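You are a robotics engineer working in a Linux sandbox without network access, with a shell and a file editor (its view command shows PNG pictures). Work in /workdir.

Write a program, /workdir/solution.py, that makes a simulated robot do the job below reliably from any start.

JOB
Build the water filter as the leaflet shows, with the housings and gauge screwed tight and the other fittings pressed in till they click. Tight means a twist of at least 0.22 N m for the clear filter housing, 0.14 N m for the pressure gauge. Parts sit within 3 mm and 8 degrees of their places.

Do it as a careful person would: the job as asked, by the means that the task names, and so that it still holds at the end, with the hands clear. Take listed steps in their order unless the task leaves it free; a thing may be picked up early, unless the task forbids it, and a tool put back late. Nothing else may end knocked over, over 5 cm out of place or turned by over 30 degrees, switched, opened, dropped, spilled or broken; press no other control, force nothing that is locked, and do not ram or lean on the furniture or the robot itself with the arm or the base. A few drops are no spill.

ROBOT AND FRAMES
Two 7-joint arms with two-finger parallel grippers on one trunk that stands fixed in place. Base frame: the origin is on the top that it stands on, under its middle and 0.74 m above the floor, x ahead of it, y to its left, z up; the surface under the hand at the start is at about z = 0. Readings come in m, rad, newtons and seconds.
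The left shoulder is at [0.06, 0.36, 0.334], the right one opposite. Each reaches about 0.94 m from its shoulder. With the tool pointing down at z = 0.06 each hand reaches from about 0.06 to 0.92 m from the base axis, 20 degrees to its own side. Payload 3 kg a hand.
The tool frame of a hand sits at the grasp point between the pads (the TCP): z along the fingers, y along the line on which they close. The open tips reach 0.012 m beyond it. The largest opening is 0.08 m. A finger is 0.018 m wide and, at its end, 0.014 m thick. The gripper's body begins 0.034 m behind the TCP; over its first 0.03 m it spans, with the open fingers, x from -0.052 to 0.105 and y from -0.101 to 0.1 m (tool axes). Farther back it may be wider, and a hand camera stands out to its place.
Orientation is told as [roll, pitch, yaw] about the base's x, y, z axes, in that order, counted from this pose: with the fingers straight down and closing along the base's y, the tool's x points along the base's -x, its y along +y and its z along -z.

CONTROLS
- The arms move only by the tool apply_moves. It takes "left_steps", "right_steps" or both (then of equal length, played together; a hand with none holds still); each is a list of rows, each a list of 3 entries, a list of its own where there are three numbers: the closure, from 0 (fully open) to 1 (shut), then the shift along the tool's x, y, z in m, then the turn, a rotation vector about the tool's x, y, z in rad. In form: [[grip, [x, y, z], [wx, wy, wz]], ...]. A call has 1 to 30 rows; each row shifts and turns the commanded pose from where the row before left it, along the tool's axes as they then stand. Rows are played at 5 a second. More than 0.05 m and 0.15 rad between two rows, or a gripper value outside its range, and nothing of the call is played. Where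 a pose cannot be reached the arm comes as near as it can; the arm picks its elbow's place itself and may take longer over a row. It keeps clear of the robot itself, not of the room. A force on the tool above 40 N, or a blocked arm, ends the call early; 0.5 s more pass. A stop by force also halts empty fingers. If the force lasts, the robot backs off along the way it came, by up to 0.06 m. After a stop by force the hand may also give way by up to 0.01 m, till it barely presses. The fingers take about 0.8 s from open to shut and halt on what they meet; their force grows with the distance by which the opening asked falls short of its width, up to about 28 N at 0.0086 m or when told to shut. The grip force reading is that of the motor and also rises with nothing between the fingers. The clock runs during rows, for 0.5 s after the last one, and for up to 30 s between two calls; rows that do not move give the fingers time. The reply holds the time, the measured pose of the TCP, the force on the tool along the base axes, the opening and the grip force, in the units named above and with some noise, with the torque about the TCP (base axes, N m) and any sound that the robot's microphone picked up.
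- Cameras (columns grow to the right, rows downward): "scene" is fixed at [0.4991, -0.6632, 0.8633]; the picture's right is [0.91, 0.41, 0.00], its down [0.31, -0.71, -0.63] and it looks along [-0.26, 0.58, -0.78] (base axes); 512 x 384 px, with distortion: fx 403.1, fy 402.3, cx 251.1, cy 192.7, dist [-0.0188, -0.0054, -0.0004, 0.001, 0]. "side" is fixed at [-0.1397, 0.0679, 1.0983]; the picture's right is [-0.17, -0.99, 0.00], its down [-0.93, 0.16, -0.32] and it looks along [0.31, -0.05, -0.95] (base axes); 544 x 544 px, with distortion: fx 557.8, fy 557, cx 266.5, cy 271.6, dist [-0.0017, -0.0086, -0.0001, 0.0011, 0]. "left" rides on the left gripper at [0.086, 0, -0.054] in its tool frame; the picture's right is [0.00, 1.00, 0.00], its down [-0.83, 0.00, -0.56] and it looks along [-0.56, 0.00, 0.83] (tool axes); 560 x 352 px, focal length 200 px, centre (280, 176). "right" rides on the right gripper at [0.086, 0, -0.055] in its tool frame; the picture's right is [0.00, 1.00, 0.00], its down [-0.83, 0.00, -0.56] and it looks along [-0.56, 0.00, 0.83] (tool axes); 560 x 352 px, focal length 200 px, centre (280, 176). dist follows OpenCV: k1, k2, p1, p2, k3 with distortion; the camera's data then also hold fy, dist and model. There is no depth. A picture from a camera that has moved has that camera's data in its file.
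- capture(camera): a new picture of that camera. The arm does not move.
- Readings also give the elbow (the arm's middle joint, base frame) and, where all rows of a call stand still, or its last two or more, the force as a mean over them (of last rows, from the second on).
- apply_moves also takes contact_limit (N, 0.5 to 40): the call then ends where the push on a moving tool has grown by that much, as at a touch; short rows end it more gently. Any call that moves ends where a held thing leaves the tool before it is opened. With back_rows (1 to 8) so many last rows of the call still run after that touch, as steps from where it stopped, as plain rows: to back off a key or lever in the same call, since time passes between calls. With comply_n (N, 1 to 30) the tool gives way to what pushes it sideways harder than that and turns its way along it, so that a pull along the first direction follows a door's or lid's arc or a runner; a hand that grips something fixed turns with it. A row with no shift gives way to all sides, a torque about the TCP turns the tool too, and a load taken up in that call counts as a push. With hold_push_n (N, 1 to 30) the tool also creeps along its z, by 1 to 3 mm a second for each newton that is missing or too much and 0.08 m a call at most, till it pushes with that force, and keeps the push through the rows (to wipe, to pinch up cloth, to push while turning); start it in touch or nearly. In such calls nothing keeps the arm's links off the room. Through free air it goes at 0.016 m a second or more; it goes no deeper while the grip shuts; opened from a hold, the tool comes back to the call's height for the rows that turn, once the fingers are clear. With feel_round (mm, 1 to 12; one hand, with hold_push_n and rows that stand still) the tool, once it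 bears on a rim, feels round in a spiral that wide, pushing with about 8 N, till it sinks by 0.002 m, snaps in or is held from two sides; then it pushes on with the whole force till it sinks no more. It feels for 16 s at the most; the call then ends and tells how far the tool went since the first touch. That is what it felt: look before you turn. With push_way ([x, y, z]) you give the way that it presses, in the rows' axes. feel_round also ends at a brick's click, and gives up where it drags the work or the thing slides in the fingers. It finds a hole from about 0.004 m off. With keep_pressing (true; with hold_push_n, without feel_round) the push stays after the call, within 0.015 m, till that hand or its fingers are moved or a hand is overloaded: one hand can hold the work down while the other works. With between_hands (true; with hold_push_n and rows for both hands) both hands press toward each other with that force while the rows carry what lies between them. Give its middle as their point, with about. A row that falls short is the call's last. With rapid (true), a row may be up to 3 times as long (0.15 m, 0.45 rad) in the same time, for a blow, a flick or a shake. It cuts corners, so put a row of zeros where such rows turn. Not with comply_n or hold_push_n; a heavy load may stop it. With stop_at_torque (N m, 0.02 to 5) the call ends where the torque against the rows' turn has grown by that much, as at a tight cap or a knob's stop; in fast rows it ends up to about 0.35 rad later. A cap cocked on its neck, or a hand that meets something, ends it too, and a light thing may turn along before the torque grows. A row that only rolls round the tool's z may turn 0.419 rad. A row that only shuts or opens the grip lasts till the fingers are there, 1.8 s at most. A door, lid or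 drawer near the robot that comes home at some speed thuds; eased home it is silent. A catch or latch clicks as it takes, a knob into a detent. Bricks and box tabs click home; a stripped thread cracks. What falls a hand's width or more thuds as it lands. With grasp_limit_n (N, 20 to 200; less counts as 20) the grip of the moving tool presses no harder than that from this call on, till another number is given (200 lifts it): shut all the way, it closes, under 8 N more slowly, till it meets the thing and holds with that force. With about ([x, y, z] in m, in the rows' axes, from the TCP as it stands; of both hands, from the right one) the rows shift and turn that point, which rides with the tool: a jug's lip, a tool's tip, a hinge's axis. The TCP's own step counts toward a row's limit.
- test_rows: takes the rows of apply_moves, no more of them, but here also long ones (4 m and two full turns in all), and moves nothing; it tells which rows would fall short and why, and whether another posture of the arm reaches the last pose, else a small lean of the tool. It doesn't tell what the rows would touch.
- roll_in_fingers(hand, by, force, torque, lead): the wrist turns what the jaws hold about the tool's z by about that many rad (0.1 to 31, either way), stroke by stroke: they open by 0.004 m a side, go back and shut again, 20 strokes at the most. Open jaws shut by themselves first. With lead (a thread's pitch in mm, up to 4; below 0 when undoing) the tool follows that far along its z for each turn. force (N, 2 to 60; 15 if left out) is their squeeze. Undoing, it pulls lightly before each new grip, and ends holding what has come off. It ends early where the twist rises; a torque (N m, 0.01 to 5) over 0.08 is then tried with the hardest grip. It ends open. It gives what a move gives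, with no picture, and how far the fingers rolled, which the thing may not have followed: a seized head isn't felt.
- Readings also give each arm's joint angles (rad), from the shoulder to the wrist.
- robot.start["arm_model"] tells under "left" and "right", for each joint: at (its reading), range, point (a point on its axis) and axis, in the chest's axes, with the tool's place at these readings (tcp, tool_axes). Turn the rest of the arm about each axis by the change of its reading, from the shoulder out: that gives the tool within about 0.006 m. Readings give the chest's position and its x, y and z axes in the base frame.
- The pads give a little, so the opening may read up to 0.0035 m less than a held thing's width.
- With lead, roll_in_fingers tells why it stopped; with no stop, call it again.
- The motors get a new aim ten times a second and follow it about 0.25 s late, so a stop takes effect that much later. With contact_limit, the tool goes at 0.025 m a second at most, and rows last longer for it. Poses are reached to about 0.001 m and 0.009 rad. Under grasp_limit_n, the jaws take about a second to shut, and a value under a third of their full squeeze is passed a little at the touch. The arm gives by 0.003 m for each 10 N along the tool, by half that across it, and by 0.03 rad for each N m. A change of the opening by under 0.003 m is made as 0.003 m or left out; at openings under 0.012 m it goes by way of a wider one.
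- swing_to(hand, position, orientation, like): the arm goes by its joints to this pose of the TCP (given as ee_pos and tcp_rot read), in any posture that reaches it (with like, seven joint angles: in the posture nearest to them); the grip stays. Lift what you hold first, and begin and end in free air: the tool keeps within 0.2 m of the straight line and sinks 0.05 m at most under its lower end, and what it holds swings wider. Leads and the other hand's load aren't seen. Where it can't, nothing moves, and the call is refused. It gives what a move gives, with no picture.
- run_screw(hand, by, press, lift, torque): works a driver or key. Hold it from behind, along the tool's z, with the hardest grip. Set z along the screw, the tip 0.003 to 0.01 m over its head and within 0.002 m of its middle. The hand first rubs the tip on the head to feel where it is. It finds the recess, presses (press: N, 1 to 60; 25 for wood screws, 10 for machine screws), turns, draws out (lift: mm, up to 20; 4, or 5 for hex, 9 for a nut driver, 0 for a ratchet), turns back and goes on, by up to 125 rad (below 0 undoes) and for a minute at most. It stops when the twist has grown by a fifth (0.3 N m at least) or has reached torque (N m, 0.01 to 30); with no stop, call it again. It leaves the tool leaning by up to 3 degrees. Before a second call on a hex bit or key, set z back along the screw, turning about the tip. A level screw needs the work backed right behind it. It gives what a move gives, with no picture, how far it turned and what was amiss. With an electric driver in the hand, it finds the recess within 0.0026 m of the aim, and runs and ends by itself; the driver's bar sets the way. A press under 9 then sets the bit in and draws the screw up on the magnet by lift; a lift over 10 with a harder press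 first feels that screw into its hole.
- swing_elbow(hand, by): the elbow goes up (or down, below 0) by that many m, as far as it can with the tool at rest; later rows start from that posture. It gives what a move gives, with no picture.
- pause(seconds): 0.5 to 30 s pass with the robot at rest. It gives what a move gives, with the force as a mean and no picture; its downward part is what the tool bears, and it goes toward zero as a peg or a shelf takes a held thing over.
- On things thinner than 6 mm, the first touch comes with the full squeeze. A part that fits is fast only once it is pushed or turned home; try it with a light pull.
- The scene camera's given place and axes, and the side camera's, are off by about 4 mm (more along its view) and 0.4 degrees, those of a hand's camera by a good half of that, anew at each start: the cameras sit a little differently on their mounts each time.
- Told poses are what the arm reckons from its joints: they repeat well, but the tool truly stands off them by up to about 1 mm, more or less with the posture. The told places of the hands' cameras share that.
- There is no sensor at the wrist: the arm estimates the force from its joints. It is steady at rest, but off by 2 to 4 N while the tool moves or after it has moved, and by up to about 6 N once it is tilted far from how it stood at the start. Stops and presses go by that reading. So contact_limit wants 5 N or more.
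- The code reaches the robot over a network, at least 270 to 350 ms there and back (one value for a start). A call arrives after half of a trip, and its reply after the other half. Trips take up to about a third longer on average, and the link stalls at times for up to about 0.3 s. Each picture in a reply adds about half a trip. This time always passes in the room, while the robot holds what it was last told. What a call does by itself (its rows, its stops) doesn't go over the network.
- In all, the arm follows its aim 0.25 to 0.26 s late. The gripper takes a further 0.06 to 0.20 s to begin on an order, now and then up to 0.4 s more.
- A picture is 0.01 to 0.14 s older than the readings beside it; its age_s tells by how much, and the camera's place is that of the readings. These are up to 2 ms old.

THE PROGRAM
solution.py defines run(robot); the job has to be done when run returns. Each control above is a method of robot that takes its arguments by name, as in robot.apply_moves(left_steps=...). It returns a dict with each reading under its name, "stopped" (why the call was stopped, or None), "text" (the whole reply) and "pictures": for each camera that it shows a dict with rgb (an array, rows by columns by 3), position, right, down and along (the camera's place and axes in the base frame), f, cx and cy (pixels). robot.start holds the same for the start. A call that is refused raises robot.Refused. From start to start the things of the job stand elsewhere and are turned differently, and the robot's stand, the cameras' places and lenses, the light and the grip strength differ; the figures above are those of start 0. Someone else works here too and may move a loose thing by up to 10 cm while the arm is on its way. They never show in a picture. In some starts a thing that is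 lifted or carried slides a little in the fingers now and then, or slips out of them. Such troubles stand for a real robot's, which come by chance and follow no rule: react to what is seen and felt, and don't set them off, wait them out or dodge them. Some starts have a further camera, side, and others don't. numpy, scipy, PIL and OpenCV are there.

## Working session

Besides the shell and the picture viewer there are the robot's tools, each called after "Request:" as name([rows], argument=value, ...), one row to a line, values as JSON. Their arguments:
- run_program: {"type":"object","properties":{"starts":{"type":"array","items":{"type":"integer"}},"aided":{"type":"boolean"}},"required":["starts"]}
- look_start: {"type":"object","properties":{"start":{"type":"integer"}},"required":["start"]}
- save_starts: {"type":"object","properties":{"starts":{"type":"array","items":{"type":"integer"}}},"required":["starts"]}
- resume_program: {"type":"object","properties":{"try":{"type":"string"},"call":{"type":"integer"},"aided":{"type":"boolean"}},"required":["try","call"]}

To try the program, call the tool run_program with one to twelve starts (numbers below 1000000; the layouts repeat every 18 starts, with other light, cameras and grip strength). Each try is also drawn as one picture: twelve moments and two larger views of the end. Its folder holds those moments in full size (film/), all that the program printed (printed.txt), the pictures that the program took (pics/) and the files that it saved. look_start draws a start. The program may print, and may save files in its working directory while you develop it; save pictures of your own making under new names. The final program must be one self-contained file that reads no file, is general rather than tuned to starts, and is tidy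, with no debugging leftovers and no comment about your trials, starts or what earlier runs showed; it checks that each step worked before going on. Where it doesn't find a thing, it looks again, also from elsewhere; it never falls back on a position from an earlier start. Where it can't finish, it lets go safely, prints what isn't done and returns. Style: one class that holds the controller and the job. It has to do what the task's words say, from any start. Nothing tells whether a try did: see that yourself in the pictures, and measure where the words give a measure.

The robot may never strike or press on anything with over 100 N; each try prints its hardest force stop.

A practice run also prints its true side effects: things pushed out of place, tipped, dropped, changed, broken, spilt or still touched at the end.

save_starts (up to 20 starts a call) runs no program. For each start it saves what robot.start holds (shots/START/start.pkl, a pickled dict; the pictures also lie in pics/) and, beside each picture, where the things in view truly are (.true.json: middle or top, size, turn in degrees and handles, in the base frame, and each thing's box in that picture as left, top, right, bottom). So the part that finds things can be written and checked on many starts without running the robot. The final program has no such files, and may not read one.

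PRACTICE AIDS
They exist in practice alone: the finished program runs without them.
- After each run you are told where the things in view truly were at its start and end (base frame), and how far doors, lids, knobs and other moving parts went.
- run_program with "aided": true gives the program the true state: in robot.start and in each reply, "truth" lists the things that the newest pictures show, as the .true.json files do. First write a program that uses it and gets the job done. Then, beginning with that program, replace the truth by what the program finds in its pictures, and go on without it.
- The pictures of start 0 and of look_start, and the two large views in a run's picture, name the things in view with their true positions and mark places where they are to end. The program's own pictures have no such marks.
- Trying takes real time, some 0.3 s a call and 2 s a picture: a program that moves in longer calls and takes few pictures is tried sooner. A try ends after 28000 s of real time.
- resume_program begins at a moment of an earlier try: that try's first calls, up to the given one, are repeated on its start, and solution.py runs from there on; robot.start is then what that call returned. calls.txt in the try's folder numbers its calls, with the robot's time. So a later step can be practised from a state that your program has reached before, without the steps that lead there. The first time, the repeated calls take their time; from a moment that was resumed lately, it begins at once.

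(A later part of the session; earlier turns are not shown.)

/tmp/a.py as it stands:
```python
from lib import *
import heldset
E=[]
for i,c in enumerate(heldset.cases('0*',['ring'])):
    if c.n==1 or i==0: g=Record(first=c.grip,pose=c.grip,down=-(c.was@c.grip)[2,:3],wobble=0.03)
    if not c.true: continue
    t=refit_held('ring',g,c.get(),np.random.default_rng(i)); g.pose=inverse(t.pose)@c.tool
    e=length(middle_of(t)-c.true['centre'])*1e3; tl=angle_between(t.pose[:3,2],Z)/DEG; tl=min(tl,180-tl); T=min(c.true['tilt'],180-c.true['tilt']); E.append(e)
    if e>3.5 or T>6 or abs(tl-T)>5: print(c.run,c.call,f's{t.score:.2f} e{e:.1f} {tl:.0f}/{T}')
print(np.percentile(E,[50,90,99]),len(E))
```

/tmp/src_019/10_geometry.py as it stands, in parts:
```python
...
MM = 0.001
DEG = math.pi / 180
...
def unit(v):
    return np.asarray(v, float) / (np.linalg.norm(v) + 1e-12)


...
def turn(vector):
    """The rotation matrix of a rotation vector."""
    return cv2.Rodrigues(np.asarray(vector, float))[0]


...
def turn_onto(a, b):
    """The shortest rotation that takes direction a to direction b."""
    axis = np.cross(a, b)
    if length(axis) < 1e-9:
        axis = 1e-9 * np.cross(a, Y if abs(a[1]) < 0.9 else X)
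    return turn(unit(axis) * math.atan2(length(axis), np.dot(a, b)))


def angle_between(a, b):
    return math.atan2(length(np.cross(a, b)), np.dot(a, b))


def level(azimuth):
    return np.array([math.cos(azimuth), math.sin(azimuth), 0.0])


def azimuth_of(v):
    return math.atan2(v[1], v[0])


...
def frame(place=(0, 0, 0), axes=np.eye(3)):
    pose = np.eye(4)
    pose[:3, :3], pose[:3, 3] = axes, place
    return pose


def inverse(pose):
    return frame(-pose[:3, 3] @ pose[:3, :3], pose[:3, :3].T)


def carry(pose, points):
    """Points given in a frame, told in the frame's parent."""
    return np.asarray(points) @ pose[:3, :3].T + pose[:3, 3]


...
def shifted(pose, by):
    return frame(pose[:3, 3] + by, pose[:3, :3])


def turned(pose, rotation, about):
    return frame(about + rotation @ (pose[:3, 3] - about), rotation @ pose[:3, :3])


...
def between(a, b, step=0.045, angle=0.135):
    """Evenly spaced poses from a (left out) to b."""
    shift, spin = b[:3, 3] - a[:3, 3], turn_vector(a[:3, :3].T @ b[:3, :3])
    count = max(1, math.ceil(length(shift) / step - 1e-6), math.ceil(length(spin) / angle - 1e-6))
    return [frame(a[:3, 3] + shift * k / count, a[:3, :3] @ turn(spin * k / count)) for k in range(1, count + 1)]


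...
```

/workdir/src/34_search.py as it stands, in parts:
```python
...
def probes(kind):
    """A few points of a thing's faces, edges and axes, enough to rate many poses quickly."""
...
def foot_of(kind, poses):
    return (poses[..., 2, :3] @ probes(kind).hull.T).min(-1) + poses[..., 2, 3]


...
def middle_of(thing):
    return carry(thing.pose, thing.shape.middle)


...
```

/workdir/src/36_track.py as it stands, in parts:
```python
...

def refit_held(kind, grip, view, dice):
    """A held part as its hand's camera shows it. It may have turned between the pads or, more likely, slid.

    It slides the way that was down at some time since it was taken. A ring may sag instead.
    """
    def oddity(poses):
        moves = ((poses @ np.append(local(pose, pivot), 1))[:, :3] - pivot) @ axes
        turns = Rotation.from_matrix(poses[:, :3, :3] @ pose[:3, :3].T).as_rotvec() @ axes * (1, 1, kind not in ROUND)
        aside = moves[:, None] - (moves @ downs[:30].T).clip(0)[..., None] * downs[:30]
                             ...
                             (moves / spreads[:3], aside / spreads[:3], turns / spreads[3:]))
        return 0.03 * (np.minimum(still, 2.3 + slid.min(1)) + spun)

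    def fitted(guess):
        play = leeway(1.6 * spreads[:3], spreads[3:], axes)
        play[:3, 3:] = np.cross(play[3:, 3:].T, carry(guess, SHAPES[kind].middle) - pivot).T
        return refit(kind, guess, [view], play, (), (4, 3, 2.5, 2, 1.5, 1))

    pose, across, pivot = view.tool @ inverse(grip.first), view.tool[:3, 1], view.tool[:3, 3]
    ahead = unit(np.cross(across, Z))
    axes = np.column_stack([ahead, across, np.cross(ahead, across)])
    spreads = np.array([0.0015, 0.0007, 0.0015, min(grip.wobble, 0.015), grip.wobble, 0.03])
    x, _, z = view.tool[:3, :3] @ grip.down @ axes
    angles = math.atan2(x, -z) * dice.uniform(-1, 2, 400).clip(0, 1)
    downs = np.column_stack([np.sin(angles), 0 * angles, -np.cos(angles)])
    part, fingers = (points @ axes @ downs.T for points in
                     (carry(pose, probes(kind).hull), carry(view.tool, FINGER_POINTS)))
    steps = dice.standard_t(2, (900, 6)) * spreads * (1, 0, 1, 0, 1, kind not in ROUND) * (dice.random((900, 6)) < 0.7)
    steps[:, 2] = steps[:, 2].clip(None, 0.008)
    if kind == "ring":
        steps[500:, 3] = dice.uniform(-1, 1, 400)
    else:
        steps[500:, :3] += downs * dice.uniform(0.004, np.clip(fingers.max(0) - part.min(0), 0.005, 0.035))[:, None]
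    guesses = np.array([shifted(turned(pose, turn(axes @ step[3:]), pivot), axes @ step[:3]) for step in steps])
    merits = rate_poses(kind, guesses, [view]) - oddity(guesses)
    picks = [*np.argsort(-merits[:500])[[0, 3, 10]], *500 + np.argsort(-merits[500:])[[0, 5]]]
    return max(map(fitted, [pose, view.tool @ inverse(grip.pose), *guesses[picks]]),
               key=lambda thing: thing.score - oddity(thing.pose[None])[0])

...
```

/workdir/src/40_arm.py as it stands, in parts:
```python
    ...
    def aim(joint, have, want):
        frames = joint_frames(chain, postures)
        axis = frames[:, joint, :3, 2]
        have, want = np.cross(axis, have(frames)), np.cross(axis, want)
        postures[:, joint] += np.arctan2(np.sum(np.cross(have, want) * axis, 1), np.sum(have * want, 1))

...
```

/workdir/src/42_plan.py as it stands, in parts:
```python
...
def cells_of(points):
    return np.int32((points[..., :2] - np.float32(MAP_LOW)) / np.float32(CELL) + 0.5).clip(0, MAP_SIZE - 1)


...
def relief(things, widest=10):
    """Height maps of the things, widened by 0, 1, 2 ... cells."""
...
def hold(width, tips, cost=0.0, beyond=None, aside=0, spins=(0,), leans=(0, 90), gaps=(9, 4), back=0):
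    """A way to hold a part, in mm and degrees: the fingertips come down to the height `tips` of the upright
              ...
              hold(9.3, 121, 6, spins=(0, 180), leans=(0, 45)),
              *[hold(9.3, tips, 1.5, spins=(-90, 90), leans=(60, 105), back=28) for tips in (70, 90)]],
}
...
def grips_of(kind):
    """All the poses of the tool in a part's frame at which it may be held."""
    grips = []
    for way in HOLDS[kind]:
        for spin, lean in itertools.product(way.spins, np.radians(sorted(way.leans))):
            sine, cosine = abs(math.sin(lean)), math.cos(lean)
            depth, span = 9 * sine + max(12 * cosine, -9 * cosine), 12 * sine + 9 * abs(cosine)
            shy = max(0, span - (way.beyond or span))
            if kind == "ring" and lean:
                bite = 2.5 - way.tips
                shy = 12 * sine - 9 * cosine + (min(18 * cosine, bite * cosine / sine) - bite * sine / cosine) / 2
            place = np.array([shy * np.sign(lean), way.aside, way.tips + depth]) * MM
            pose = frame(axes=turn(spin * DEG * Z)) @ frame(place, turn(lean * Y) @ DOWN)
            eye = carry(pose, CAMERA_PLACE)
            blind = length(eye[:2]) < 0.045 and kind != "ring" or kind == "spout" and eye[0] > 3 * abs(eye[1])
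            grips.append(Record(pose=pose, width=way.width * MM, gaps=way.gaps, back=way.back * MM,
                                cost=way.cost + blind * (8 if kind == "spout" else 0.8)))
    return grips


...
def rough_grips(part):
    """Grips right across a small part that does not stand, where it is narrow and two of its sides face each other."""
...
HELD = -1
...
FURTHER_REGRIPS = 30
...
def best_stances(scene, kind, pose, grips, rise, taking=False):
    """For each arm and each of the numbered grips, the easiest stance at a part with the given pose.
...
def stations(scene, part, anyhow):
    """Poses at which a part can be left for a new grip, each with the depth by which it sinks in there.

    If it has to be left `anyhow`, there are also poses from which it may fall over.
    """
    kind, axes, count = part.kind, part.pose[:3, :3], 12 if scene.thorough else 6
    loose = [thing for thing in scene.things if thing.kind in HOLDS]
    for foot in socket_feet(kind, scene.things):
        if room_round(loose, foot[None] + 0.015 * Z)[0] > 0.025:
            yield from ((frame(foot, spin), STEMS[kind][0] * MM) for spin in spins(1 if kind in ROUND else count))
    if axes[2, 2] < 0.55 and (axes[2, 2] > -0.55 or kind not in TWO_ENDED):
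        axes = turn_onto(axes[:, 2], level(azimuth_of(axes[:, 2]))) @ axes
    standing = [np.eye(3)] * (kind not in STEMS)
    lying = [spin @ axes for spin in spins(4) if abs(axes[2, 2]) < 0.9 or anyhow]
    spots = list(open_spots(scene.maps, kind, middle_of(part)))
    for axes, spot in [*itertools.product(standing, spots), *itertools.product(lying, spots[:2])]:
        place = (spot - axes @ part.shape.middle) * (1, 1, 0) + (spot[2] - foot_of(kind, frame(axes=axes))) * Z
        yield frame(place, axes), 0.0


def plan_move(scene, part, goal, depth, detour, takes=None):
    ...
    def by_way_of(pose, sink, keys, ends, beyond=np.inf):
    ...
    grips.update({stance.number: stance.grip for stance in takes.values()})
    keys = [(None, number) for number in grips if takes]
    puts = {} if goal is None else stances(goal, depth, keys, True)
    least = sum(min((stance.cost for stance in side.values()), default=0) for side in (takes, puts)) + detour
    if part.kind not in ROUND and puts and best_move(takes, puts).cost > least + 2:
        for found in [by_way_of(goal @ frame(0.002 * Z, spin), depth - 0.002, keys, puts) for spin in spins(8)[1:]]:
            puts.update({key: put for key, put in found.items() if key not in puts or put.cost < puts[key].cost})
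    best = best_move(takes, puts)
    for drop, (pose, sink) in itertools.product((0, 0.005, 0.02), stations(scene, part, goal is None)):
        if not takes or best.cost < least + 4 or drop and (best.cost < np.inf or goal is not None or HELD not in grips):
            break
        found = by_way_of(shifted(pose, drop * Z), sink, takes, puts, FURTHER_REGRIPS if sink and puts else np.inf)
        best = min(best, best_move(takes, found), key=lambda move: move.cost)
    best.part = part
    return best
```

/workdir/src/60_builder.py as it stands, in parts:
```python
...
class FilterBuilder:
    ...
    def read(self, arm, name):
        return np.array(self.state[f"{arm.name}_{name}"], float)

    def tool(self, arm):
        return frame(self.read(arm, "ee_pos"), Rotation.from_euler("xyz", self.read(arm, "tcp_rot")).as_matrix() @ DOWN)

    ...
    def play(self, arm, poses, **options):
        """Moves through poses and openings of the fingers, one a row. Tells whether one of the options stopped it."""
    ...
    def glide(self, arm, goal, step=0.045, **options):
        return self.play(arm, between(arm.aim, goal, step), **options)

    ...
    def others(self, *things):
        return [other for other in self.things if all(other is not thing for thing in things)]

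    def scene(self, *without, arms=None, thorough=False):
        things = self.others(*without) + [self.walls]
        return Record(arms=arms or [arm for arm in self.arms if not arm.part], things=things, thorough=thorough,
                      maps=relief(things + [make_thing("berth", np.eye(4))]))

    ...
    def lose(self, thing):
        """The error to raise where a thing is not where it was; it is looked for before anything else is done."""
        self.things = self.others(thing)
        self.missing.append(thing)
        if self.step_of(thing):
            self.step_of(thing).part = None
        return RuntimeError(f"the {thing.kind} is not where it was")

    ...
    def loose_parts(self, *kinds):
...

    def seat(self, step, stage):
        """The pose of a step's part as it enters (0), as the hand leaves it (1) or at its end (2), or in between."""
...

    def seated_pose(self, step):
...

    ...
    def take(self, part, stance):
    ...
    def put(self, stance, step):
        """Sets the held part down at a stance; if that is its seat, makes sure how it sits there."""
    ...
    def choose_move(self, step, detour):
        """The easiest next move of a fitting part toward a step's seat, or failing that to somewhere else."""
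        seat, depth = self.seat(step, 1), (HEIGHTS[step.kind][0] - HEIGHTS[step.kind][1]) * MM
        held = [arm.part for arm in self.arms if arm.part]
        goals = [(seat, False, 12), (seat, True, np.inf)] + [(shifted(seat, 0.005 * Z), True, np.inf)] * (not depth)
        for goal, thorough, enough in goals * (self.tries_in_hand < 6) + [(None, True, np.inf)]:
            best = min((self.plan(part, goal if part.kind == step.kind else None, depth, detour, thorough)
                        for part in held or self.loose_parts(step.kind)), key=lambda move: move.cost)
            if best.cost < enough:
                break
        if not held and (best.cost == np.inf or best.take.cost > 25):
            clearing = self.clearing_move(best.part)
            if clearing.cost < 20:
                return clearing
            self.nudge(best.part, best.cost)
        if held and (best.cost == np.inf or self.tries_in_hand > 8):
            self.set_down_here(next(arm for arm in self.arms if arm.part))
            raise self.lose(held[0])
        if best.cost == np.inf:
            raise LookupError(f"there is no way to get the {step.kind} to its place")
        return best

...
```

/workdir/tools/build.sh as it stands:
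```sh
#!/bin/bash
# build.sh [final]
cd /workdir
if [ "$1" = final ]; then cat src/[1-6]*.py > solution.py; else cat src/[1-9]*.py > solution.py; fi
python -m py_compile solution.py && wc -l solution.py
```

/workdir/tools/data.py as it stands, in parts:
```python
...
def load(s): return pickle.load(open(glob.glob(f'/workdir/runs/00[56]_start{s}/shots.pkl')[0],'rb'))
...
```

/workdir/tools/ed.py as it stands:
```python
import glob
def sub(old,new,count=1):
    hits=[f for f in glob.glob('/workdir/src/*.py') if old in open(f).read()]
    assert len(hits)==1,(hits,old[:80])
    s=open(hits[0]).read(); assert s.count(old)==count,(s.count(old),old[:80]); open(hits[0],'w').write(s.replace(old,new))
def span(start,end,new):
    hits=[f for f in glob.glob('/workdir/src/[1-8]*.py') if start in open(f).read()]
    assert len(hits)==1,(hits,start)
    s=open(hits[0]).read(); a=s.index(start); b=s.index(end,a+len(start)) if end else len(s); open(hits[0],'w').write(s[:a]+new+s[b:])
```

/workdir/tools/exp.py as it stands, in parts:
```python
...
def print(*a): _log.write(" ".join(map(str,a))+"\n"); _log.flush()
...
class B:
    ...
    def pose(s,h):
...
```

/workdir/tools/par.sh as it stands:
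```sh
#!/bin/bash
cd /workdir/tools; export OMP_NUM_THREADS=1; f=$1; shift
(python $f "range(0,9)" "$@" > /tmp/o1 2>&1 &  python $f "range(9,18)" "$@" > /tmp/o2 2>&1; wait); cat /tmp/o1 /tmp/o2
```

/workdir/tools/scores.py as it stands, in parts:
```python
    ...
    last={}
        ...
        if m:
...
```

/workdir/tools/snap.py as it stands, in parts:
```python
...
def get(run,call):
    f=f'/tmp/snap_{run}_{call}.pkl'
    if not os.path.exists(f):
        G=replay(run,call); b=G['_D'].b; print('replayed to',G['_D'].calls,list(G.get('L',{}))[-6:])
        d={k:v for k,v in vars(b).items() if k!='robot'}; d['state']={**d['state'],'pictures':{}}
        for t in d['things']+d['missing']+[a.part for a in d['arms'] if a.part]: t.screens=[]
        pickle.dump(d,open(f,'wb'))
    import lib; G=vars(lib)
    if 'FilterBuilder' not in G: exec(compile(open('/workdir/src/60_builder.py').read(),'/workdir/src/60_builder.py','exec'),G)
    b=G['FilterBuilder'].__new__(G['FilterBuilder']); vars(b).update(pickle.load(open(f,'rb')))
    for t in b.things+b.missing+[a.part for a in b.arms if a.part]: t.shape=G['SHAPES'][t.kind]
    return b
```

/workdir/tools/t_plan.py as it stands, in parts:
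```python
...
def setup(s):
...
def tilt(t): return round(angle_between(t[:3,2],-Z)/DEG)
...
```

```bash
cd /workdir/tools; export OMP_NUM_THREADS=1; cat > /tmp/b.py <<'E'
from ed import *
sub('''    pose, across, pivot = view.tool @ inverse(grip.first), view.tool[:3, 1], view.tool[:3, 3]
''','''    pose, across = view.tool @ inverse(grip.first), view.tool[:3, 1]
    pivot = carry(pose, pinched_wall(grip.first)) if kind == "ring" else view.tool[:3, 3]
''')
sub('''def refit_held(''','''def pinched_wall(tool):
    """Where the fingers hold a ring, for a pose of the tool in its frame."""
    return np.array([0, math.copysign(26.8, tool[1, 3]), 2]) * MM


def refit_held(''')
sub('''    grips = []
    for grip, roll in itertools.product(grips_of("ring"), (-tilt, tilt) * (tilt > 10 * DEG)):
        wall = np.array([0, math.copysign(26.8, grip.pose[1, 3]), 2]) * MM
        grips.append(Record(**{**vars(grip), "pose": turned(grip.pose, turn(roll * X), wall), "cost": grip.cost + 2}))
    return grips
''','''    return [Record(**{**vars(grip), "cost": grip.cost + 2, "pose": turned(grip.pose, roll, pinched_wall(grip.pose))})
            for grip in grips_of("ring") for roll in (turn(tilt * X), turn(-tilt * X)) if tilt > 10 * DEG]
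''')
sub('''steps[500:, 3] = dice.uniform(-1, 1, 400)''','''steps[500:, 3:] = dice.uniform(-1, 1, (400, 3)) * (0.9, 0.25, 0.15)''')
E
python < /tmp/b.py; python < /tmp/a.py
```

```text
018_start15 41 s1.17 e1.2 11/10
018_start8 46 s1.02 e1.9 7/7
018_start8 48 s1.11 e2.6 9/8
019_start11 68 s1.10 e0.9 0/6
020_start100 40 s0.85 e2.7 2/10
020_start100 42 s0.96 e2.8 2/10
020_start100 74 s1.05 e2.1 5/7
020_start100 96 s0.96 e0.4 17/8
020_start100 98 s1.23 e2.1 11/8
020_start92 60 s1.16 e3.0 25/19
020_start92 62 s1.15 e1.2 18/18
020_start97 84 s1.19 e1.7 8/8
021_start113 114 s1.22 e0.3 7/7
021_start113 116 s1.12 e1.0 5/7
021_start119 42 s1.29 e1.0 12/7
023_start108 102 s0.90 e1.3 25/32
023_start108 105 s0.80 e1.5 27/32
023_start108 107 s0.71 e2.4 27/32
023_start126 101 s0.86 e2.5 31/37
023_start126 104 s0.70 e4.9 25/37
023_start126 106 s0.72 e4.6 25/37
023_start134 60 s1.18 e2.9 1/9
023_start134 62 s1.20 e2.9 2/7
[1.35103412 2.50557278 3.16295323] 251
```

```bash
cd /workdir/tools; export OMP_NUM_THREADS=1; cat > /tmp/b.py <<'E'
from ed import *
sub('''    for drop, (pose, sink) in itertools.product((0, 0.005, 0.02), stations(scene, part, goal is None)):
        if not takes or best.cost < least + 4 or drop and (best.cost < np.inf or goal is not None or HELD not in grips):
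''','''    drops = [0] + [0.005] * scene.thorough + [0.02] * (goal is None and HELD in grips)
    for drop, (pose, sink) in itertools.product(drops, stations(scene, part, goal is None)):
        if not takes or best.cost < least + 4 or drop and best.cost < np.inf:
''')
sub('''        if best.cost == np.inf:
            raise LookupError(f"there is no way''','''        if best.cost == np.inf and best.part is not self.found_last:
            raise self.lose(best.part)
        if best.cost == np.inf:
            raise LookupError(f"there is no way''')
E
python < /tmp/b.py; time python t_snap.py 023_start108@566; cat t_plan.py
```

```text
replayed to 567 ['nudge', 'come_to_poke', 'travel', 'set_fingers', 'play', 'call']
nudge
import sys,time
from lib import *
np.set_printoptions(suppress=True,precision=2,linewidth=200)
PARK=np.array([-0.25,-0.6,0,2.35,0,1.25,0])
SEAT={'ring':(55,55),'cream':(37,56),'black':(37,56),'green':(37,56),'housing':(45.4,129),'elbow':(35.7,47.7),'gauge':(40,45.5),'stopper':(35,45.5),'knob':(40.5,52.5),'spout':(35.5,53.5)}
import os
if not os.path.exists('/workdir/view/walls.pkl'):
    o={}
    for s in range(18):
        W,_=col_views(s); wy=0.4+table_edge(W[3:6],np.array([.55,.4,0]),Y,.35); o[s]=(0.45+table_edge(W[3:6],np.array([.45,wy-.17,0]),X,.15),wy)
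    pickle.dump(o,open('/workdir/view/walls.pkl','wb'))
WALLS=pickle.load(open('/workdir/view/walls.pkl','rb'))
def setup(s):
    st=load(s)['start']; chest=frame(st['chest position'],np.transpose(st['chest axes']))
    arms=[Record(name=h,chain=make_chain(st['arm_model'][h],chest),failures=[]) for h in ('left','right')]
    for a,b in (arms,arms[::-1]): a.idle_twin=arm_thing(b.chain,PARK)
    T=[make_thing(k,at_rest(k,p,[]) if k in HOLDS else p) for k,p in pickle.load(open(f'/workdir/view/found{s}.pkl','rb'))]
    return arms,T+[make_thing('robot',np.eye(4)),make_thing('walls',frame((*WALLS[s],0)))]
def tilt(t): return round(angle_between(t[:3,2],-Z)/DEG)
if __name__=='__main__':
  for s in eval(sys.argv[1]):
    arms,T=setup(s); base=T[0]; t0=time.time(); line=''
    jobs=[('ring',c) for c in COLLARS.values()]+list(COLLARS.items())+[('housing',c) for c in COLLARS.values()]+list(PORTS.items())
    for kind,xy in jobs:
        seat=base.pose@frame(np.array((*xy,SEAT[kind][0]))*MM,turn(Z*math.pi*(kind=='elbow'))); line+=f" {kind[:2]}:"
        for n in range(4):
          for styles in (False,True):
            opts=[]
            for part in [t for t in T if t.kind==kind and not hasattr(t,'done')]:
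                O=[t for t in T if t is not part]
                sc=Record(arms=arms,things=O,maps=relief(O+[make_thing('berth',np.eye(4))]),thorough=styles)
                opts.append(plan_move(sc,part,seat,(SEAT[kind][1]-SEAT[kind][0])*MM,2+2*n))
            m=min(opts,key=lambda o:o.cost); part=m.part
            if m.cost<12: break
          if m.cost>1e3: line+='XXXXX'; break
          if m.cost>6 or n: line+=f"{m.take.arm.name[0].upper()}{tilt(m.take.tool)}/{tilt(m.put.tool)}={m.cost:.0f}"+'*'*styles+'~'*int(m.take.grip.cost>1.4)
          if m.put.final: break
          line+='P>' if m.put.part[2,3]>.035 else 'S>' if m.put.depth else '>'; part.pose=m.put.part
        part.pose=shifted(seat,-Z*{'ring':.021,'housing':.0074,'gauge':.0037}.get(kind,0)); part.done=1
    print(s,f'{time.time()-t0:.0f}s',line,flush=True)Traceback (most recent call last):
  File "/workdir/tools/t_snap.py", line 9, in <module>
    try: m=b.choose_move(step,2)
           ~~~~~~~~~~~~~^^^^^^^^
  File "/workdir/src/60_builder.py", line 642, in choose_move
    if best.cost == np.inf and best.part is not self.found_last:
                                                ^^^^^^^^^^^^^^^
AttributeError: 'FilterBuilder' object has no attribute 'found_last'

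real	1m8.210s
user	1m7.984s
sys	0m0.244s
```

```bash
cd /workdir/tools; export OMP_NUM_THREADS=1; sed -i "s/b=G\['FilterBuilder'\].__new__(G\['FilterBuilder'\]);/b=G['FilterBuilder'].__new__(G['FilterBuilder']); b.found_last=None;/" snap.py; sed -n 1,101p ../src/20_models.py | sed -n 20,101p
```

```text
PALM = [block((-19, -102, -60), (19, 102, -34))]
PAD_LINES = pad_lines()
CAMERA_PLACE = np.array([86, 0, -54]) * MM

DECK = 34
COLLARS = {"cream": (-86, 24), "black": (0, 24), "green": (86, 24)}
PORTS = {"elbow": (-120, -44), "gauge": (-60, -44), "stopper": (0, -44), "knob": (60, -44), "spout": (120, -44)}
# Sockets on the parts boards: x, y, top and bore.
SOCKETS = {"grey board": ((-42, -5, 22, 5), (52, -5, 22, 5)), "blue board": ((0, -80, 21, 5), (45, 92, 29, 6.3))}
# Length and radius of the fittings' stems.
STEMS = {"elbow": (12, 4.7), "gauge": (11, 4.5), "stopper": (10.5, 4.3), "spout": (18, 5.9)}
FURNITURE = ("base", "leaflet", "grey board", "blue board")
TWO_ENDED = ("ring", *COLLARS)
ROUND = ("housing", "stopper", "knob", "gauge", *TWO_ENDED)


def base_shape():
    rods = []
    for colour, (x, y) in COLLARS.items():
        rods += [rod((x, y, DECK), (x, y, 48.5), 23.9, bore=21.8, rims="S"),
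                 rod((x, y, 37), (x, y, 50.7), 22.4, bore=21.8, rims="se"), rod((x, y, 37), (x, y, 56), 6.4),
                 rod((x, y, DECK), (x, y, 36.9), 21.8, colour, rims="")]
    for port, radius, bore, top in (("elbow", 10, 5.1, 47.7), ("gauge", 9, 5.2, 45.5), ("stopper", 9, 4.9, 45.5),
                                    ("knob", 9, 0, 40), ("knob", 3.9, 0, 52.5), ("spout", 11, 6.2, 53.5)):
        rods.append(rod(PORTS[port] + (DECK,), PORTS[port] + (top,), radius, bore=bore, rims="SEe"))
    for z in (3.5, DECK - 3.5):
        rods += pipe([(141.5 * a, 66.5 * b, z) for a, b in ((1, 1), (-1, 1), (-1, -1), (1, -1), (1, 1))], 3.5, None)
    return make_shape(rods, [block((-145, -70, 3.5), (145, 70, DECK - 3.5), "white", edges=False),
                             block((-141.5, -66.5, 0), (141.5, 66.5, DECK), "white", edges=False)], 4 * MM)


def socket_rods(board):
    return [solid for x, y, top, bore in SOCKETS[board] for solid in
            (rod((x, y, 8), (x, y, top), bore + 3.2, bore=bore, rims="Ee"),
             rod((x, y, 8), (x, y, top - 3), bore - 0.5, "black", rims=""))]


def board_shape(name, colour, rails=()):
    sockets = [rod((x, y, 8), (x, y, top), bore + 3, bore=bore, rims="e") for x, y, top, bore in SOCKETS[name]]
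    bars = [block((x - 2, -117.5, 8), (x + 2, -53.5, 15), edges=False) for x in rails]
    return make_shape(sockets, [block((-124.5, -124.5, 0), (124.5, 124.5, 8), colour)] + bars, 6 * MM)


def leaflet_shape():
    front, back = frame((0, -99 * MM, 0), turn(-30 * DEG * X)), frame((0, 96.5 * MM, 0), turn(9.5 * DEG * X))
    return make_shape([], [block((-210.5, 0, 5.5), (210.5, 1, 303), "white", front),
                           block((-200, -1, 0), (200, 0, 265), None, back, edges=False)], 8 * MM)


def spout_shape():
    bend = [(29.8 * (1 - math.cos(a)), 0, 124.1 + 29.8 * math.sin(a)) for a in np.linspace(0, 162 * DEG, 9)]
    tube = pipe([(0, 0, 38)] + bend, 4.55, "steel")
    tube[-1].rims = "E"
    return make_shape(tube + [rod(0, 18, 5.9, "steel", rims="S"), rod(18, 37.5, 9.8, "steel")])


SHAPES = {
    "base": base_shape(),
    "robot": make_shape([rod(0, 75, 48), rod((0, 0, 75), (-120, 0, 1030), 20)]
                        + [rod((60, y, 0), (60, y, 400), 72) for y in (-360, 360)],
                        [block((-125, -31, 75), (62, 31, 98))]),
    "berth": make_shape([rod((60, y, 40), (60, y, 430), 95) for y in (-360, 360)]),
    "walls": make_shape([], [block((0, -1700, 0), (150, 150, 1500)), block((-1200, 0, 0), (150, 150, 1500))], 1.0),
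    "leaflet": leaflet_shape(),
    "grey board": board_shape("grey board", "grey", [x + side for x in (-84, 0, 84) for side in (-14.5, 14.5)]),
    "blue board": board_shape("blue board", "azure"),
    **{f"{board} sockets": make_shape(socket_rods(board), step=2 * MM) for board in SOCKETS},
    "ring": make_shape(pipe([26.8 * level(k * math.pi / 10) + 2 * Z for k in range(21)], 2, "orange"), step=6 * MM),
    "housing": make_shape([rod(0, 11, 27.3, rims="S"), rod(11, 93, 27.3, "clear", rims="E"),
                           rod(93, 111.3, 15.3, "white", rims="E")], step=4 * MM),
    **{colour: make_shape([rod(0.7, 91.3, 20.1, colour, bore=6.8)]) for colour in COLLARS},
    "stopper": make_shape([rod(0, 10.5, 4.3, "red"), rod(10.5, 25, 7.85, "red")], step=1.5 * MM),
    "knob": make_shape([rod(0, 12, 14.4, "blue", bore=4.5, rims="Ss"), rod(12, 17.5, 14.4, "blue", rims=""),
                        rod(17.5, 19, 14, "blue", rims="E")], step=2 * MM),
    "gauge": make_shape([rod(0, 12, 4.5, rims="S"), rod(12, 20, 6.5, rims=""), rod(20, 33.5, 20, "black"),
                         rod(33.5, 34, 17.8, "white", rims="E")]),
    "elbow": make_shape([rod(0, 12.6, 4.7, "white", rims="S"), rod(12.6, 36.5, 9.05, "white"),
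                         rod(36.5, 38.9, 6.5, "white", rims="E"), rod((7, 0, 29), (24, 0, 29), 7.6, "white", rims="E"),
                         rod((24, 0, 29), (28, 0, 29), 6.3, "blue", rims="E")], step=2 * MM),
    "spout": spout_shape(),
}
```

```bash
cd /workdir/tools; export OMP_NUM_THREADS=1; cat > t_drop.py <<'E'
"""t_drop.py range seed [kinds]: can the planner get a part from a random resting place to its seat?"""
import sys,time,lib
from lib import *
from t_plan import setup,tilt
from scipy.spatial import ConvexHull
exec(compile(open('/workdir/src/60_builder.py').read(),'/workdir/src/60_builder.py','exec'),vars(lib)); FB=lib.FilterBuilder
def rest_axes(kind,d):
    t={'ring':[0],'housing':[90,90,90,180],'gauge':[180,51,51,90],'stopper':[180,90,90],'knob':[0,90,180,180]}.get(kind,[90])
    if kind=='elbow': R=turn(d.choice([-1,1])*math.pi/2*X)
    elif kind=='spout': R=turn(d.choice([-1,1])*(math.pi/2+.04)*X)
    else: R=turn(d.choice(t)*DEG*X)
    return turn(d.uniform(0,7)*Z)@R
class Nudged(RuntimeError): pass
def case(s,n,seed):
    d=np.random.default_rng([s,n,seed]); b=FB(Record(start=load(s)['start'])); _,T=setup(s); b.walls=T.pop(); b.things=T; b.base=T[0]
    for st in b.steps[:n]: st.part=b.loose_parts(st.kind)[0]; st.done=True; st.run=lib.THREAD_RUN; st.part.pose=b.seated_pose(st)
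    step=b.steps[n]; part=b.loose_parts(step.kind)[0]; a,e=middle_of(part),b.seat(step,2)[:3,3]; H=relief(b.others(part)+[b.walls],1)[1]
    while 1:
        R=rest_axes(part.kind,d); p=(a+(e-a)*d.random()+d.normal(0,.05,3)-R@part.shape.middle)*(1,1,0); P=frame(p,R); pts=carry(P,probes(part.kind).hull); h=H[tuple(cells_of(pts).T)]
        if np.ptp(h)<.001 and h.max()<.036: break
    part.pose=shifted(P,(h.max()-pts[:,2].min())*Z); return b,step,part
def solve(b,step,part):
    line=''
    def poke(p): b.pushed.pose=p.result; raise Nudged()
    def nudge(p,l): b.pushed=p; return FB.nudge(b,p,l)
    b.come_to_poke=poke; b.nudge=nudge
    for k in range(7):
        b.found_last=part
        try: m=b.choose_move(step,4+2*k)
        except Nudged: line+='n>'; continue
        except LookupError: return line+'XXXX'
        except RuntimeError as e: return line+'XXXX'+str(e)
        line+=(m.part is not part)*m.part.kind+f"{m.take.arm.name[0].upper()}{tilt(m.take.tool)}/{tilt(m.put.tool)}={m.cost:.0f}"
        if m.put.final: return line
        line+='P>' if m.put.part[2,3]>.035 and m.put.depth else 'S>' if m.put.depth else '>'; m.part.pose=m.put.part
        if not m.put.depth: m.part.pose=shifted(m.part.pose,-Z*((foot_of(m.part.kind,m.part.pose)+.0005)%.008-.0005))
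    return line+'XXXX'
if __name__=='__main__':
  for s in eval(sys.argv[1]):
    for n in eval(sys.argv[3]) if len(sys.argv)>3 else (2,3+s%3,8,9,10,11,12,13):
        t0=time.time(); b,step,part=case(s,n,int(sys.argv[2])); head=f'{s},{n} {part.kind} {(middle_of(part)*1e3).round().astype(int)} t{angle_between(part.pose[:3,2],Z)/DEG:.0f}'
        line=solve(b,step,part); print(head,line,f'{time.time()-t0:.0f}s',flush=True)
E
time ./par.sh t_drop.py 0 > /tmp/drop0.txt; wc -l /tmp/drop0.txt; grep "XXX\|n>\|Error" /tmp/drop0.txt
```

```text
144 /tmp/drop0.txt
0,11 stopper [243 241  21] t180 n>n>n>n>n>n>n>XXXX 21s
0,12 knob [ 156 -118   10] t180 XXXX 2s
0,13 spout [ 291 -327   16] t92 n>n>n>n>n>n>n>XXXX 9s
1,10 gauge [201 -97  17] t180 n>n>n>n>n>n>n>XXXX 27s
1,12 knob [ 225 -121   10] t180 n>n>n>n>n>n>n>XXXX 20s
1,13 spout [ 431 -148   16] t92 n>n>n>n>n>R2/90=23S>R30/30=2 13s
2,11 stopper [287  96  42] t90 n>XXXX 3s
2,12 knob [ 408 -105   10] t180 n>R30/60=31>R15/75=6 4s
2,13 spout [442 -69   8] t92 n>n>XXXX 4s
3,13 spout [ 337 -155   16] t92 n>n>n>n>L2/90=22S>R30/30=2 12s
4,11 stopper [260 121  13] t180 n>XXXX 3s
4,13 spout [ 282 -286   16] t92 n>n>n>n>n>n>n>XXXX 9s
5,11 stopper [332 146  13] t180 n>n>n>n>n>n>n>XXXX 18s
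5,12 knob [ 378 -138   10] t180 n>n>n>n>n>n>n>XXXX 21s
5,13 spout [ 308 -252   16] t92 n>n>n>n>n>n>n>XXXX 11s
6,13 spout [ 361 -227   16] t92 n>n>n>n>n>R32/60=23S>R30/30=2 14s
7,11 stopper [278 -31  13] t180 XXXX 2s
7,13 spout [ 357 -351   16] t92 n>n>n>n>n>n>n>XXXX 9s
8,13 spout [ 340 -301   16] t92 n>n>n>n>n>n>n>XXXX 9s
9,10 gauge [ 274 -123   17] t180 n>L30/60=33>R15/75=6 4s
9,11 stopper [319 192  21] t180 n>n>n>n>n>n>n>XXXX 20s
9,12 knob [ 222 -119   10] t180 n>n>n>n>n>n>n>XXXX 15s
9,13 spout [ 200 -143    8] t92 n>n>n>n>n>n>n>XXXX 10s
10,10 gauge [ 143 -315   14] t51 XXXX 2s
10,12 knob [ 171 -236   10] t180 XXXX 2s
10,13 spout [ 362 -410   16] t92 n>n>n>n>n>n>n>XXXX 9s
11,13 spout [ 337 -317   16] t92 n>n>n>n>n>n>n>XXXX 9s
12,12 knob [ 254 -336   18] t180 n>n>n>n>n>n>n>XXXX 26s
12,13 spout [ 407 -369   16] t92 n>n>n>R13/15=41>n>n>n>XXXX 12s
13,13 spout [ 372 -249   16] t92 n>n>n>n>R32/60=21S>L30/30=2 12s
14,13 spout [ 451 -371   16] t92 n>n>n>R32/60=14 7s
15,11 stopper [246  56  13] t180 n>n>n>n>n>n>n>XXXX 20s
15,12 knob [ 325 -191   10] t180 n>n>n>n>n>n>n>XXXX 18s
15,13 spout [ 362 -385   16] t92 n>n>n>n>n>n>n>XXXX 10s
16,10 gauge [296 -19  17] t180 n>n>n>n>n>n>n>XXXX 21s
16,11 stopper [333 306  21] t180 n>n>n>n>n>n>n>XXXX 18s
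16,13 spout [ 333 -199   16] t92 n>n>n>n>n>L2/90=25P>R30/30=2 12s
17,11 stopper [331 314  21] t180 n>n>n>n>n>n>n>XXXX 20s
17,12 knob [ 476 -129   18] t180 n>n>n>n>n>n>n>XXXX 24s
17,13 spout [ 550 -376    8] t92 n>n>n>n>n>n>n>XXXX 9s
real	7m19.017s
user	13m4.191s
sys	0m11.528s
```

```bash
cd /workdir/tools; export OMP_NUM_THREADS=1; cat ../runs/0{18,19,20,21,23}*/log.txt | grep "slipped out" | awk '{print $6}' | sort | uniq -c | tr '\n' ' '; echo; cat ../runs/0{18,19,20,21,23}*/log.txt | grep "MOVE" | grep -v " held \|poke" | awk '{print $4}' | sort | uniq -c| tr '\n' ' '; echo; grep -c "slipped out" ../runs/0{18,19,20,21,23}*/log.txt | grep -v ":0" | sed 's/.*runs.//;s/.log.txt//' | tr '\n' ' '; cat > /tmp/a.py <<'E'
from t_drop import *
np.set_printoptions(suppress=True,precision=1,linewidth=200)
for s,n in ((5,12),(5,11),(16,10)):
    b,step,part=case(s,n,0); sc=b.scene(part,thorough=True); grips=dict(enumerate(grips_of(part.kind)+rough_grips(part)))
    takes=best_stances(sc,part.kind,part.pose,grips,.05,True); print(part.kind,len(grips),[(k,tilt(v.tool),round(v.cost),(v.grip.pose[:3,3]*1e3).round()) for k,v in takes.items()])
    for pose,sink in stations(sc,part,False):
        if not sink and abs(pose[2,2])<.5: print((pose[:3,3]*1e3).round(),pose[:3,2],*[[(k,tilt(v.tool),round(v.cost)) for k,v in best_stances(sc,part.kind,shifted(pose,dz*Z),{n:grips[n] for _,n in takes},.04).items() if k in takes][:2] for dz in (0,.005,.012)])
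E
python < /tmp/a.py
```

```text
      1 black       7 elbow       2 green       6 housing       1 knob       5 ring       1 spout 
     44 black      43 cream     130 elbow      51 gauge      45 green     149 housing      38 knob     188 ring      33 spout      38 stopper 
018_start1:1 018_start12:1 018_start15:2 018_start7:3 019_start0:1 019_start11:2 019_start14:1 019_start17:1 019_start3:1 019_start4:1 019_start6:1 020_start100:1 020_start103:1 020_start92:1 020_start98:1 021_start108:1 021_start114:1 021_start125:1 023_start108:1 knob 68 [(('left', 63), 15, 2, array([ 0., -0.,  3.])), (('left', 64), 0, 0, array([ 0., -0.,  5.])), (('left', 65), 15, 0, array([ 0., -0.,  3.])), (('left', 66), 30, 1, array([ 0., -0.,  2.])), (('left', 67), 45, 8, array([ 0., -0.,  2.])), (('right', 63), 15, 1, array([ 0., -0.,  3.])), (('right', 64), 0, 0, array([ 0., -0.,  5.])), (('right', 65), 15, 0, array([ 0., -0.,  3.])), (('right', 66), 30, 1, array([ 0., -0.,  2.])), (('right', 67), 45, 9, array([ 0., -0.,  2.]))]
[459. 305.  22.] [-0.9 -0.3 -0. ] [] [] []
[ 363. -205.   22.] [-0.9 -0.3 -0. ] [] [] []
[447. 311.  22.] [ 0.3 -0.9 -0. ] [] [] []
[ 351. -199.   22.] [ 0.3 -0.9 -0. ] [] [] []
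[441. 299.  22.] [ 0.9  0.3 -0. ] [] [] []
[ 345. -211.   22.] [ 0.9  0.3 -0. ] [] [] []
[453. 293.  22.] [-0.3  0.9 -0. ] [] [] []
[ 357. -217.   22.] [-0.3  0.9 -0. ] [] [] []
stopper 49 [(('left', 43), 30, 13, array([0., 0., 8.])), (('left', 44), 15, 1, array([0., 0., 9.])), (('left', 45), 0, 0, array([ 0.,  0., 11.])), (('left', 46), 15, 1, array([0., 0., 9.])), (('left', 47), 30, 1, array([0., 0., 8.])), (('left', 48), 45, 8, array([0., 0., 8.])), (('right', 43), 30, 12, array([0., 0., 8.])), (('right', 44), 15, 1, array([0., 0., 9.])), (('right', 45), 0, 1, array([ 0.,  0., 11.])), (('right', 46), 15, 1, array([0., 0., 9.])), (('right', 47), 30, 1, array([0., 0., 8.])), (('right', 48), 45, 8, array([0., 0., 8.]))]
[ 362. -182.   16.] [ 0.8 -0.6 -0. ] [] [] []
[440. 310.  16.] [ 0.8 -0.6 -0. ] [] [] []
[ 364. -200.   16.] [ 0.6  0.8 -0. ] [] [] []
[442. 292.  16.] [ 0.6  0.8 -0. ] [] [] []
[ 382. -198.   16.] [-0.8  0.6 -0. ] [] [] []
[460. 294.  16.] [-0.8  0.6 -0. ] [] [] []
[ 380. -180.   16.] [-0.6 -0.8 -0. ] [] [] [(('right', 43), 60, 9)]
[458. 312.  16.] [-0.6 -0.8 -0. ] [] [] []
gauge 53 [(('left', 47), 30, 5, array([-0.,  0., 17.])), (('left', 48), 15, 2, array([-0.,  0., 18.])), (('left', 49), 0, 6, array([-0.,  0., 20.])), (('left', 50), 15, 5, array([-0.,  0., 18.])), (('left', 52), 45, 2, array([-0.,  0., 17.])), (('right', 47), 30, 5, array([-0.,  0., 17.])), (('right', 48), 15, 2, array([-0.,  0., 18.])), (('right', 49), 0, 6, array([-0.,  0., 20.])), (('right', 50), 15, 5, array([-0.,  0., 18.])), (('right', 52), 45, 3, array([-0.,  0., 17.]))]
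[203. -47.  20.] [ 0.1 -1.  -0. ] [] [] [(('left', 47), 61, 7), (('right', 47), 60, 3)]
[ 377. -143.   28.] [ 0.1 -1.  -0. ] [] [] []
[187. -65.  20.] [ 1.   0.1 -0. ] [] [] []
[ 361. -161.   28.] [ 1.   0.1 -0. ] [] [] [(('left', 47), 60, 5), (('right', 47), 60, 6)]
[205. -81.  20.] [-0.1  1.  -0. ] [] [] [(('right', 47), 60, 5)]
[ 379. -177.   28.] [-0.1  1.  -0. ] [] [] []
[221. -63.  20.] [-1.  -0.1 -0. ] [] [] [(('right', 47), 61, 6)]
[ 395. -159.   28.] [-1.  -0.1 -0. ] [] [] []
```

```bash
cd /workdir/tools; export OMP_NUM_THREADS=1; cat > /tmp/b.py <<'E'
from ed import *
sub('''        axes = turn_onto(axes[:, 2], level(azimuth_of(axes[:, 2]))) @ axes
''','''        tipped = 0.27 * Z * (axes[2, 2] < -0.9 and part.shape.reach < 0.04)
        axes = turn_onto(axes[:, 2], unit(level(azimuth_of(axes[:, 2])) - tipped)) @ axes
''')
sub('''    If it has to be left `anyhow`, there are also poses from which it may fall over.
''','''    A small part that stands on its head is tipped so far that it comes to lie. If a part has to be left `anyhow`,
    there are also other poses from which it may fall over.
''')
sub('''        found = by_way_of(shifted(pose, drop * Z), sink, takes, puts, FURTHER_REGRIPS if sink and puts else np.inf)
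''','''        beyond = FURTHER_REGRIPS if puts and (sink or pose[2, 2] < -0.1) else np.inf
        found = by_way_of(shifted(pose, drop * Z), sink, takes, puts, beyond)
''')
sub('''              *[hold(9.3, tips, 1.5, spins=(-90, 90), leans=(60, 105), back=28) for tips in (70, 90)]],''',
'''              *[hold(9.3, tips, cost, beyond, spins=(-90, 90), leans=(60, 105), back=28)
                for tips in (70, 90) for cost, beyond in ((1.5, None), (4, 5), (6, 3))]],''')
sub('''        if best.cost == np.inf and best.part is not self.found_last:
            raise self.lose(best.part)
''','')
sub('''        if not held and (best.cost == np.inf or best.take.cost > 25):
''','''        if not held and (best.cost == np.inf or best.take.cost > 25):
            if best.part is not self.found_last:
                raise self.lose(best.part)
''')
E
python < /tmp/b.py; cat >> t_drop.py <<'E'
E
sed -i 's/    for n in eval(sys.argv\[3\]) if len(sys.argv)>3 else (2,3+s%3,8,9,10,11,12,13):/    for n in (eval(sys.argv[3]) if sys.argv[3][0]!="\/" else [int(l.split()[0].split(",")[1]) for l in open(sys.argv[3]) if l.startswith(f"{s},") and ("XX" in l or "n>" in l)]) if len(sys.argv)>3 else (2,3+s%3,8,9,10,11,12,13):/; s/for k in range(7)/for k in range(5)/' t_drop.py; time ./par.sh t_drop.py 0 /tmp/drop0.txt > /tmp/drop1.txt; cat /tmp/drop1.txt; grep -h "spout slipped" -A40 ../runs/0*/log.txt | grep "search\|MOVE\|DONE\|HITCH" | cut -c1-200
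```

```text
0,11 stopper [243 241  21] t180 L45/30=41>L15/0=20>L30/60=10 4s
0,12 knob [ 156 -118   10] t180 XXXX 2s
0,13 spout [ 291 -327   16] t92 R32/60=15S>R30/30=2 9s
1,10 gauge [201 -97  17] t180 R30/45=19>L30/75=6 3s
1,12 knob [ 225 -121   10] t180 L45/30=21>L30/75=8 2s
1,13 spout [ 431 -148   16] t92 R2/90=14S>R30/30=2 11s
2,11 stopper [287  96  42] t90 n>XXXX 3s
2,12 knob [ 408 -105   10] t180 L45/30=21>R30/75=9 2s
2,13 spout [442 -69   8] t92 L33/60=11 7s
3,13 spout [ 337 -155   16] t92 R2/90=14S>R30/30=2 10s
4,11 stopper [260 121  13] t180 n>XXXX 4s
4,13 spout [ 282 -286   16] t92 L2/90=15P>L30/30=2 10s
5,11 stopper [332 146  13] t180 n>n>n>n>n>XXXX 13s
5,12 knob [ 378 -138   10] t180 L45/30=27>R30/75=9 2s
5,13 spout [ 308 -252   16] t92 R32/60=11 3s
6,13 spout [ 361 -227   16] t92 L2/90=14P>R30/30=2 12s
7,11 stopper [278 -31  13] t180 XXXX 2s
7,13 spout [ 357 -351   16] t92 R32/60=15S>R30/30=2 10s
8,13 spout [ 340 -301   16] t92 R2/90=12 11s
9,10 gauge [ 274 -123   17] t180 R45/30=19>L30/75=8 3s
9,11 stopper [319 192  21] t180 n>n>n>n>n>XXXX 15s
9,12 knob [ 222 -119   10] t180 L45/30=41>L15/0=18>L15/75=11 5s
9,13 spout [ 200 -143    8] t92 n>L13/15=36>R0/90=18S>R30/30=2 17s
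10,10 gauge [ 143 -315   14] t51 XXXX 2s
10,12 knob [ 171 -236   10] t180 XXXX 2s
10,13 spout [ 362 -410   16] t92 R32/60=14 9s
11,13 spout [ 337 -317   16] t92 L8/90=10 10s
12,12 knob [ 254 -336   18] t180 R45/30=21>L30/75=9 2s
12,13 spout [ 407 -369   16] t92 R32/60=15S>R30/30=2 10s
13,13 spout [ 372 -249   16] t92 R2/90=15S>L45/45=9 11s
14,13 spout [ 451 -371   16] t92 R8/90=14S>R30/30=2 10s
15,11 stopper [246  56  13] t180 R45/30=21>R30/75=8 1s
15,12 knob [ 325 -191   10] t180 R45/30=32>R31/75=13 4s
15,13 spout [ 362 -385   16] t92 R13/15=26>R0/90=16S>R30/30=2 16s
16,10 gauge [296 -19  17] t180 L45/30=28>R60/45=16 14s
16,11 stopper [333 306  21] t180 L30/45=50>L0/15=25>R45/45=18 7s
16,13 spout [ 333 -199   16] t92 L2/90=14P>R30/30=2 10s
17,11 stopper [331 314  21] t180 L30/45=41>L0/15=13>L15/75=6 3s
17,12 knob [ 476 -129   18] t180 L45/30=21>L30/75=10 2s
17,13 spout [ 550 -376    8] t92 R2/90=15S>R30/30=2 11s
 785 1585.4 HITCH RuntimeError the spout slipped out of the fingers 
 793 1597.1   search spout s0.97 f0.51 [597.4 -267.6 78.0] err[142.4 271.4 66.0] tilt 148.0/95 yaw 33.8/-20.0
 793 1597.1 HITCH LookupError there is no way to get the spout to its place 
real	2m44.123s
user	4m40.337s
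sys	0m2.524s
```

```bash
cd /workdir; cat > src/95_exp.py <<'E'
def DEV_SETUP(b):
    b.steps = [s for s in b.steps if s.kind in ('gauge', 'stopper', 'knob', 'spout')]
    dropped = set(); take = b.take; d = np.random.default_rng(int(_os.getcwd().split('start')[-1]) if 'start' in _os.getcwd() else int(_os.environ['START']))
    def take2(part, stance):
        take(part, stance)
        if part.kind not in dropped:
            dropped.add(part.kind); arm = stance.arm
            b.glide(arm, shifted(arm.aim, (0.03 if part.kind == 'spout' else 0.06) * Z))
            goal = turned(shifted(arm.aim, 0.03 * Z + 0.03 * unit((b.base.pose[:3, 3] - arm.aim[:3, 3]) * (1, 1, 0))), turn(d.normal(0, 0.15, 3)), arm.aim[:3, 3])
            b.play(arm, between(arm.aim, goal) + [0.07, arm.aim * 0 + goal, goal, goal, 0])
    b.take = take2
    def screw(step): step.done = True
    b.screw = screw
E
tools/build.sh
```

```text
2392 solution.py
```

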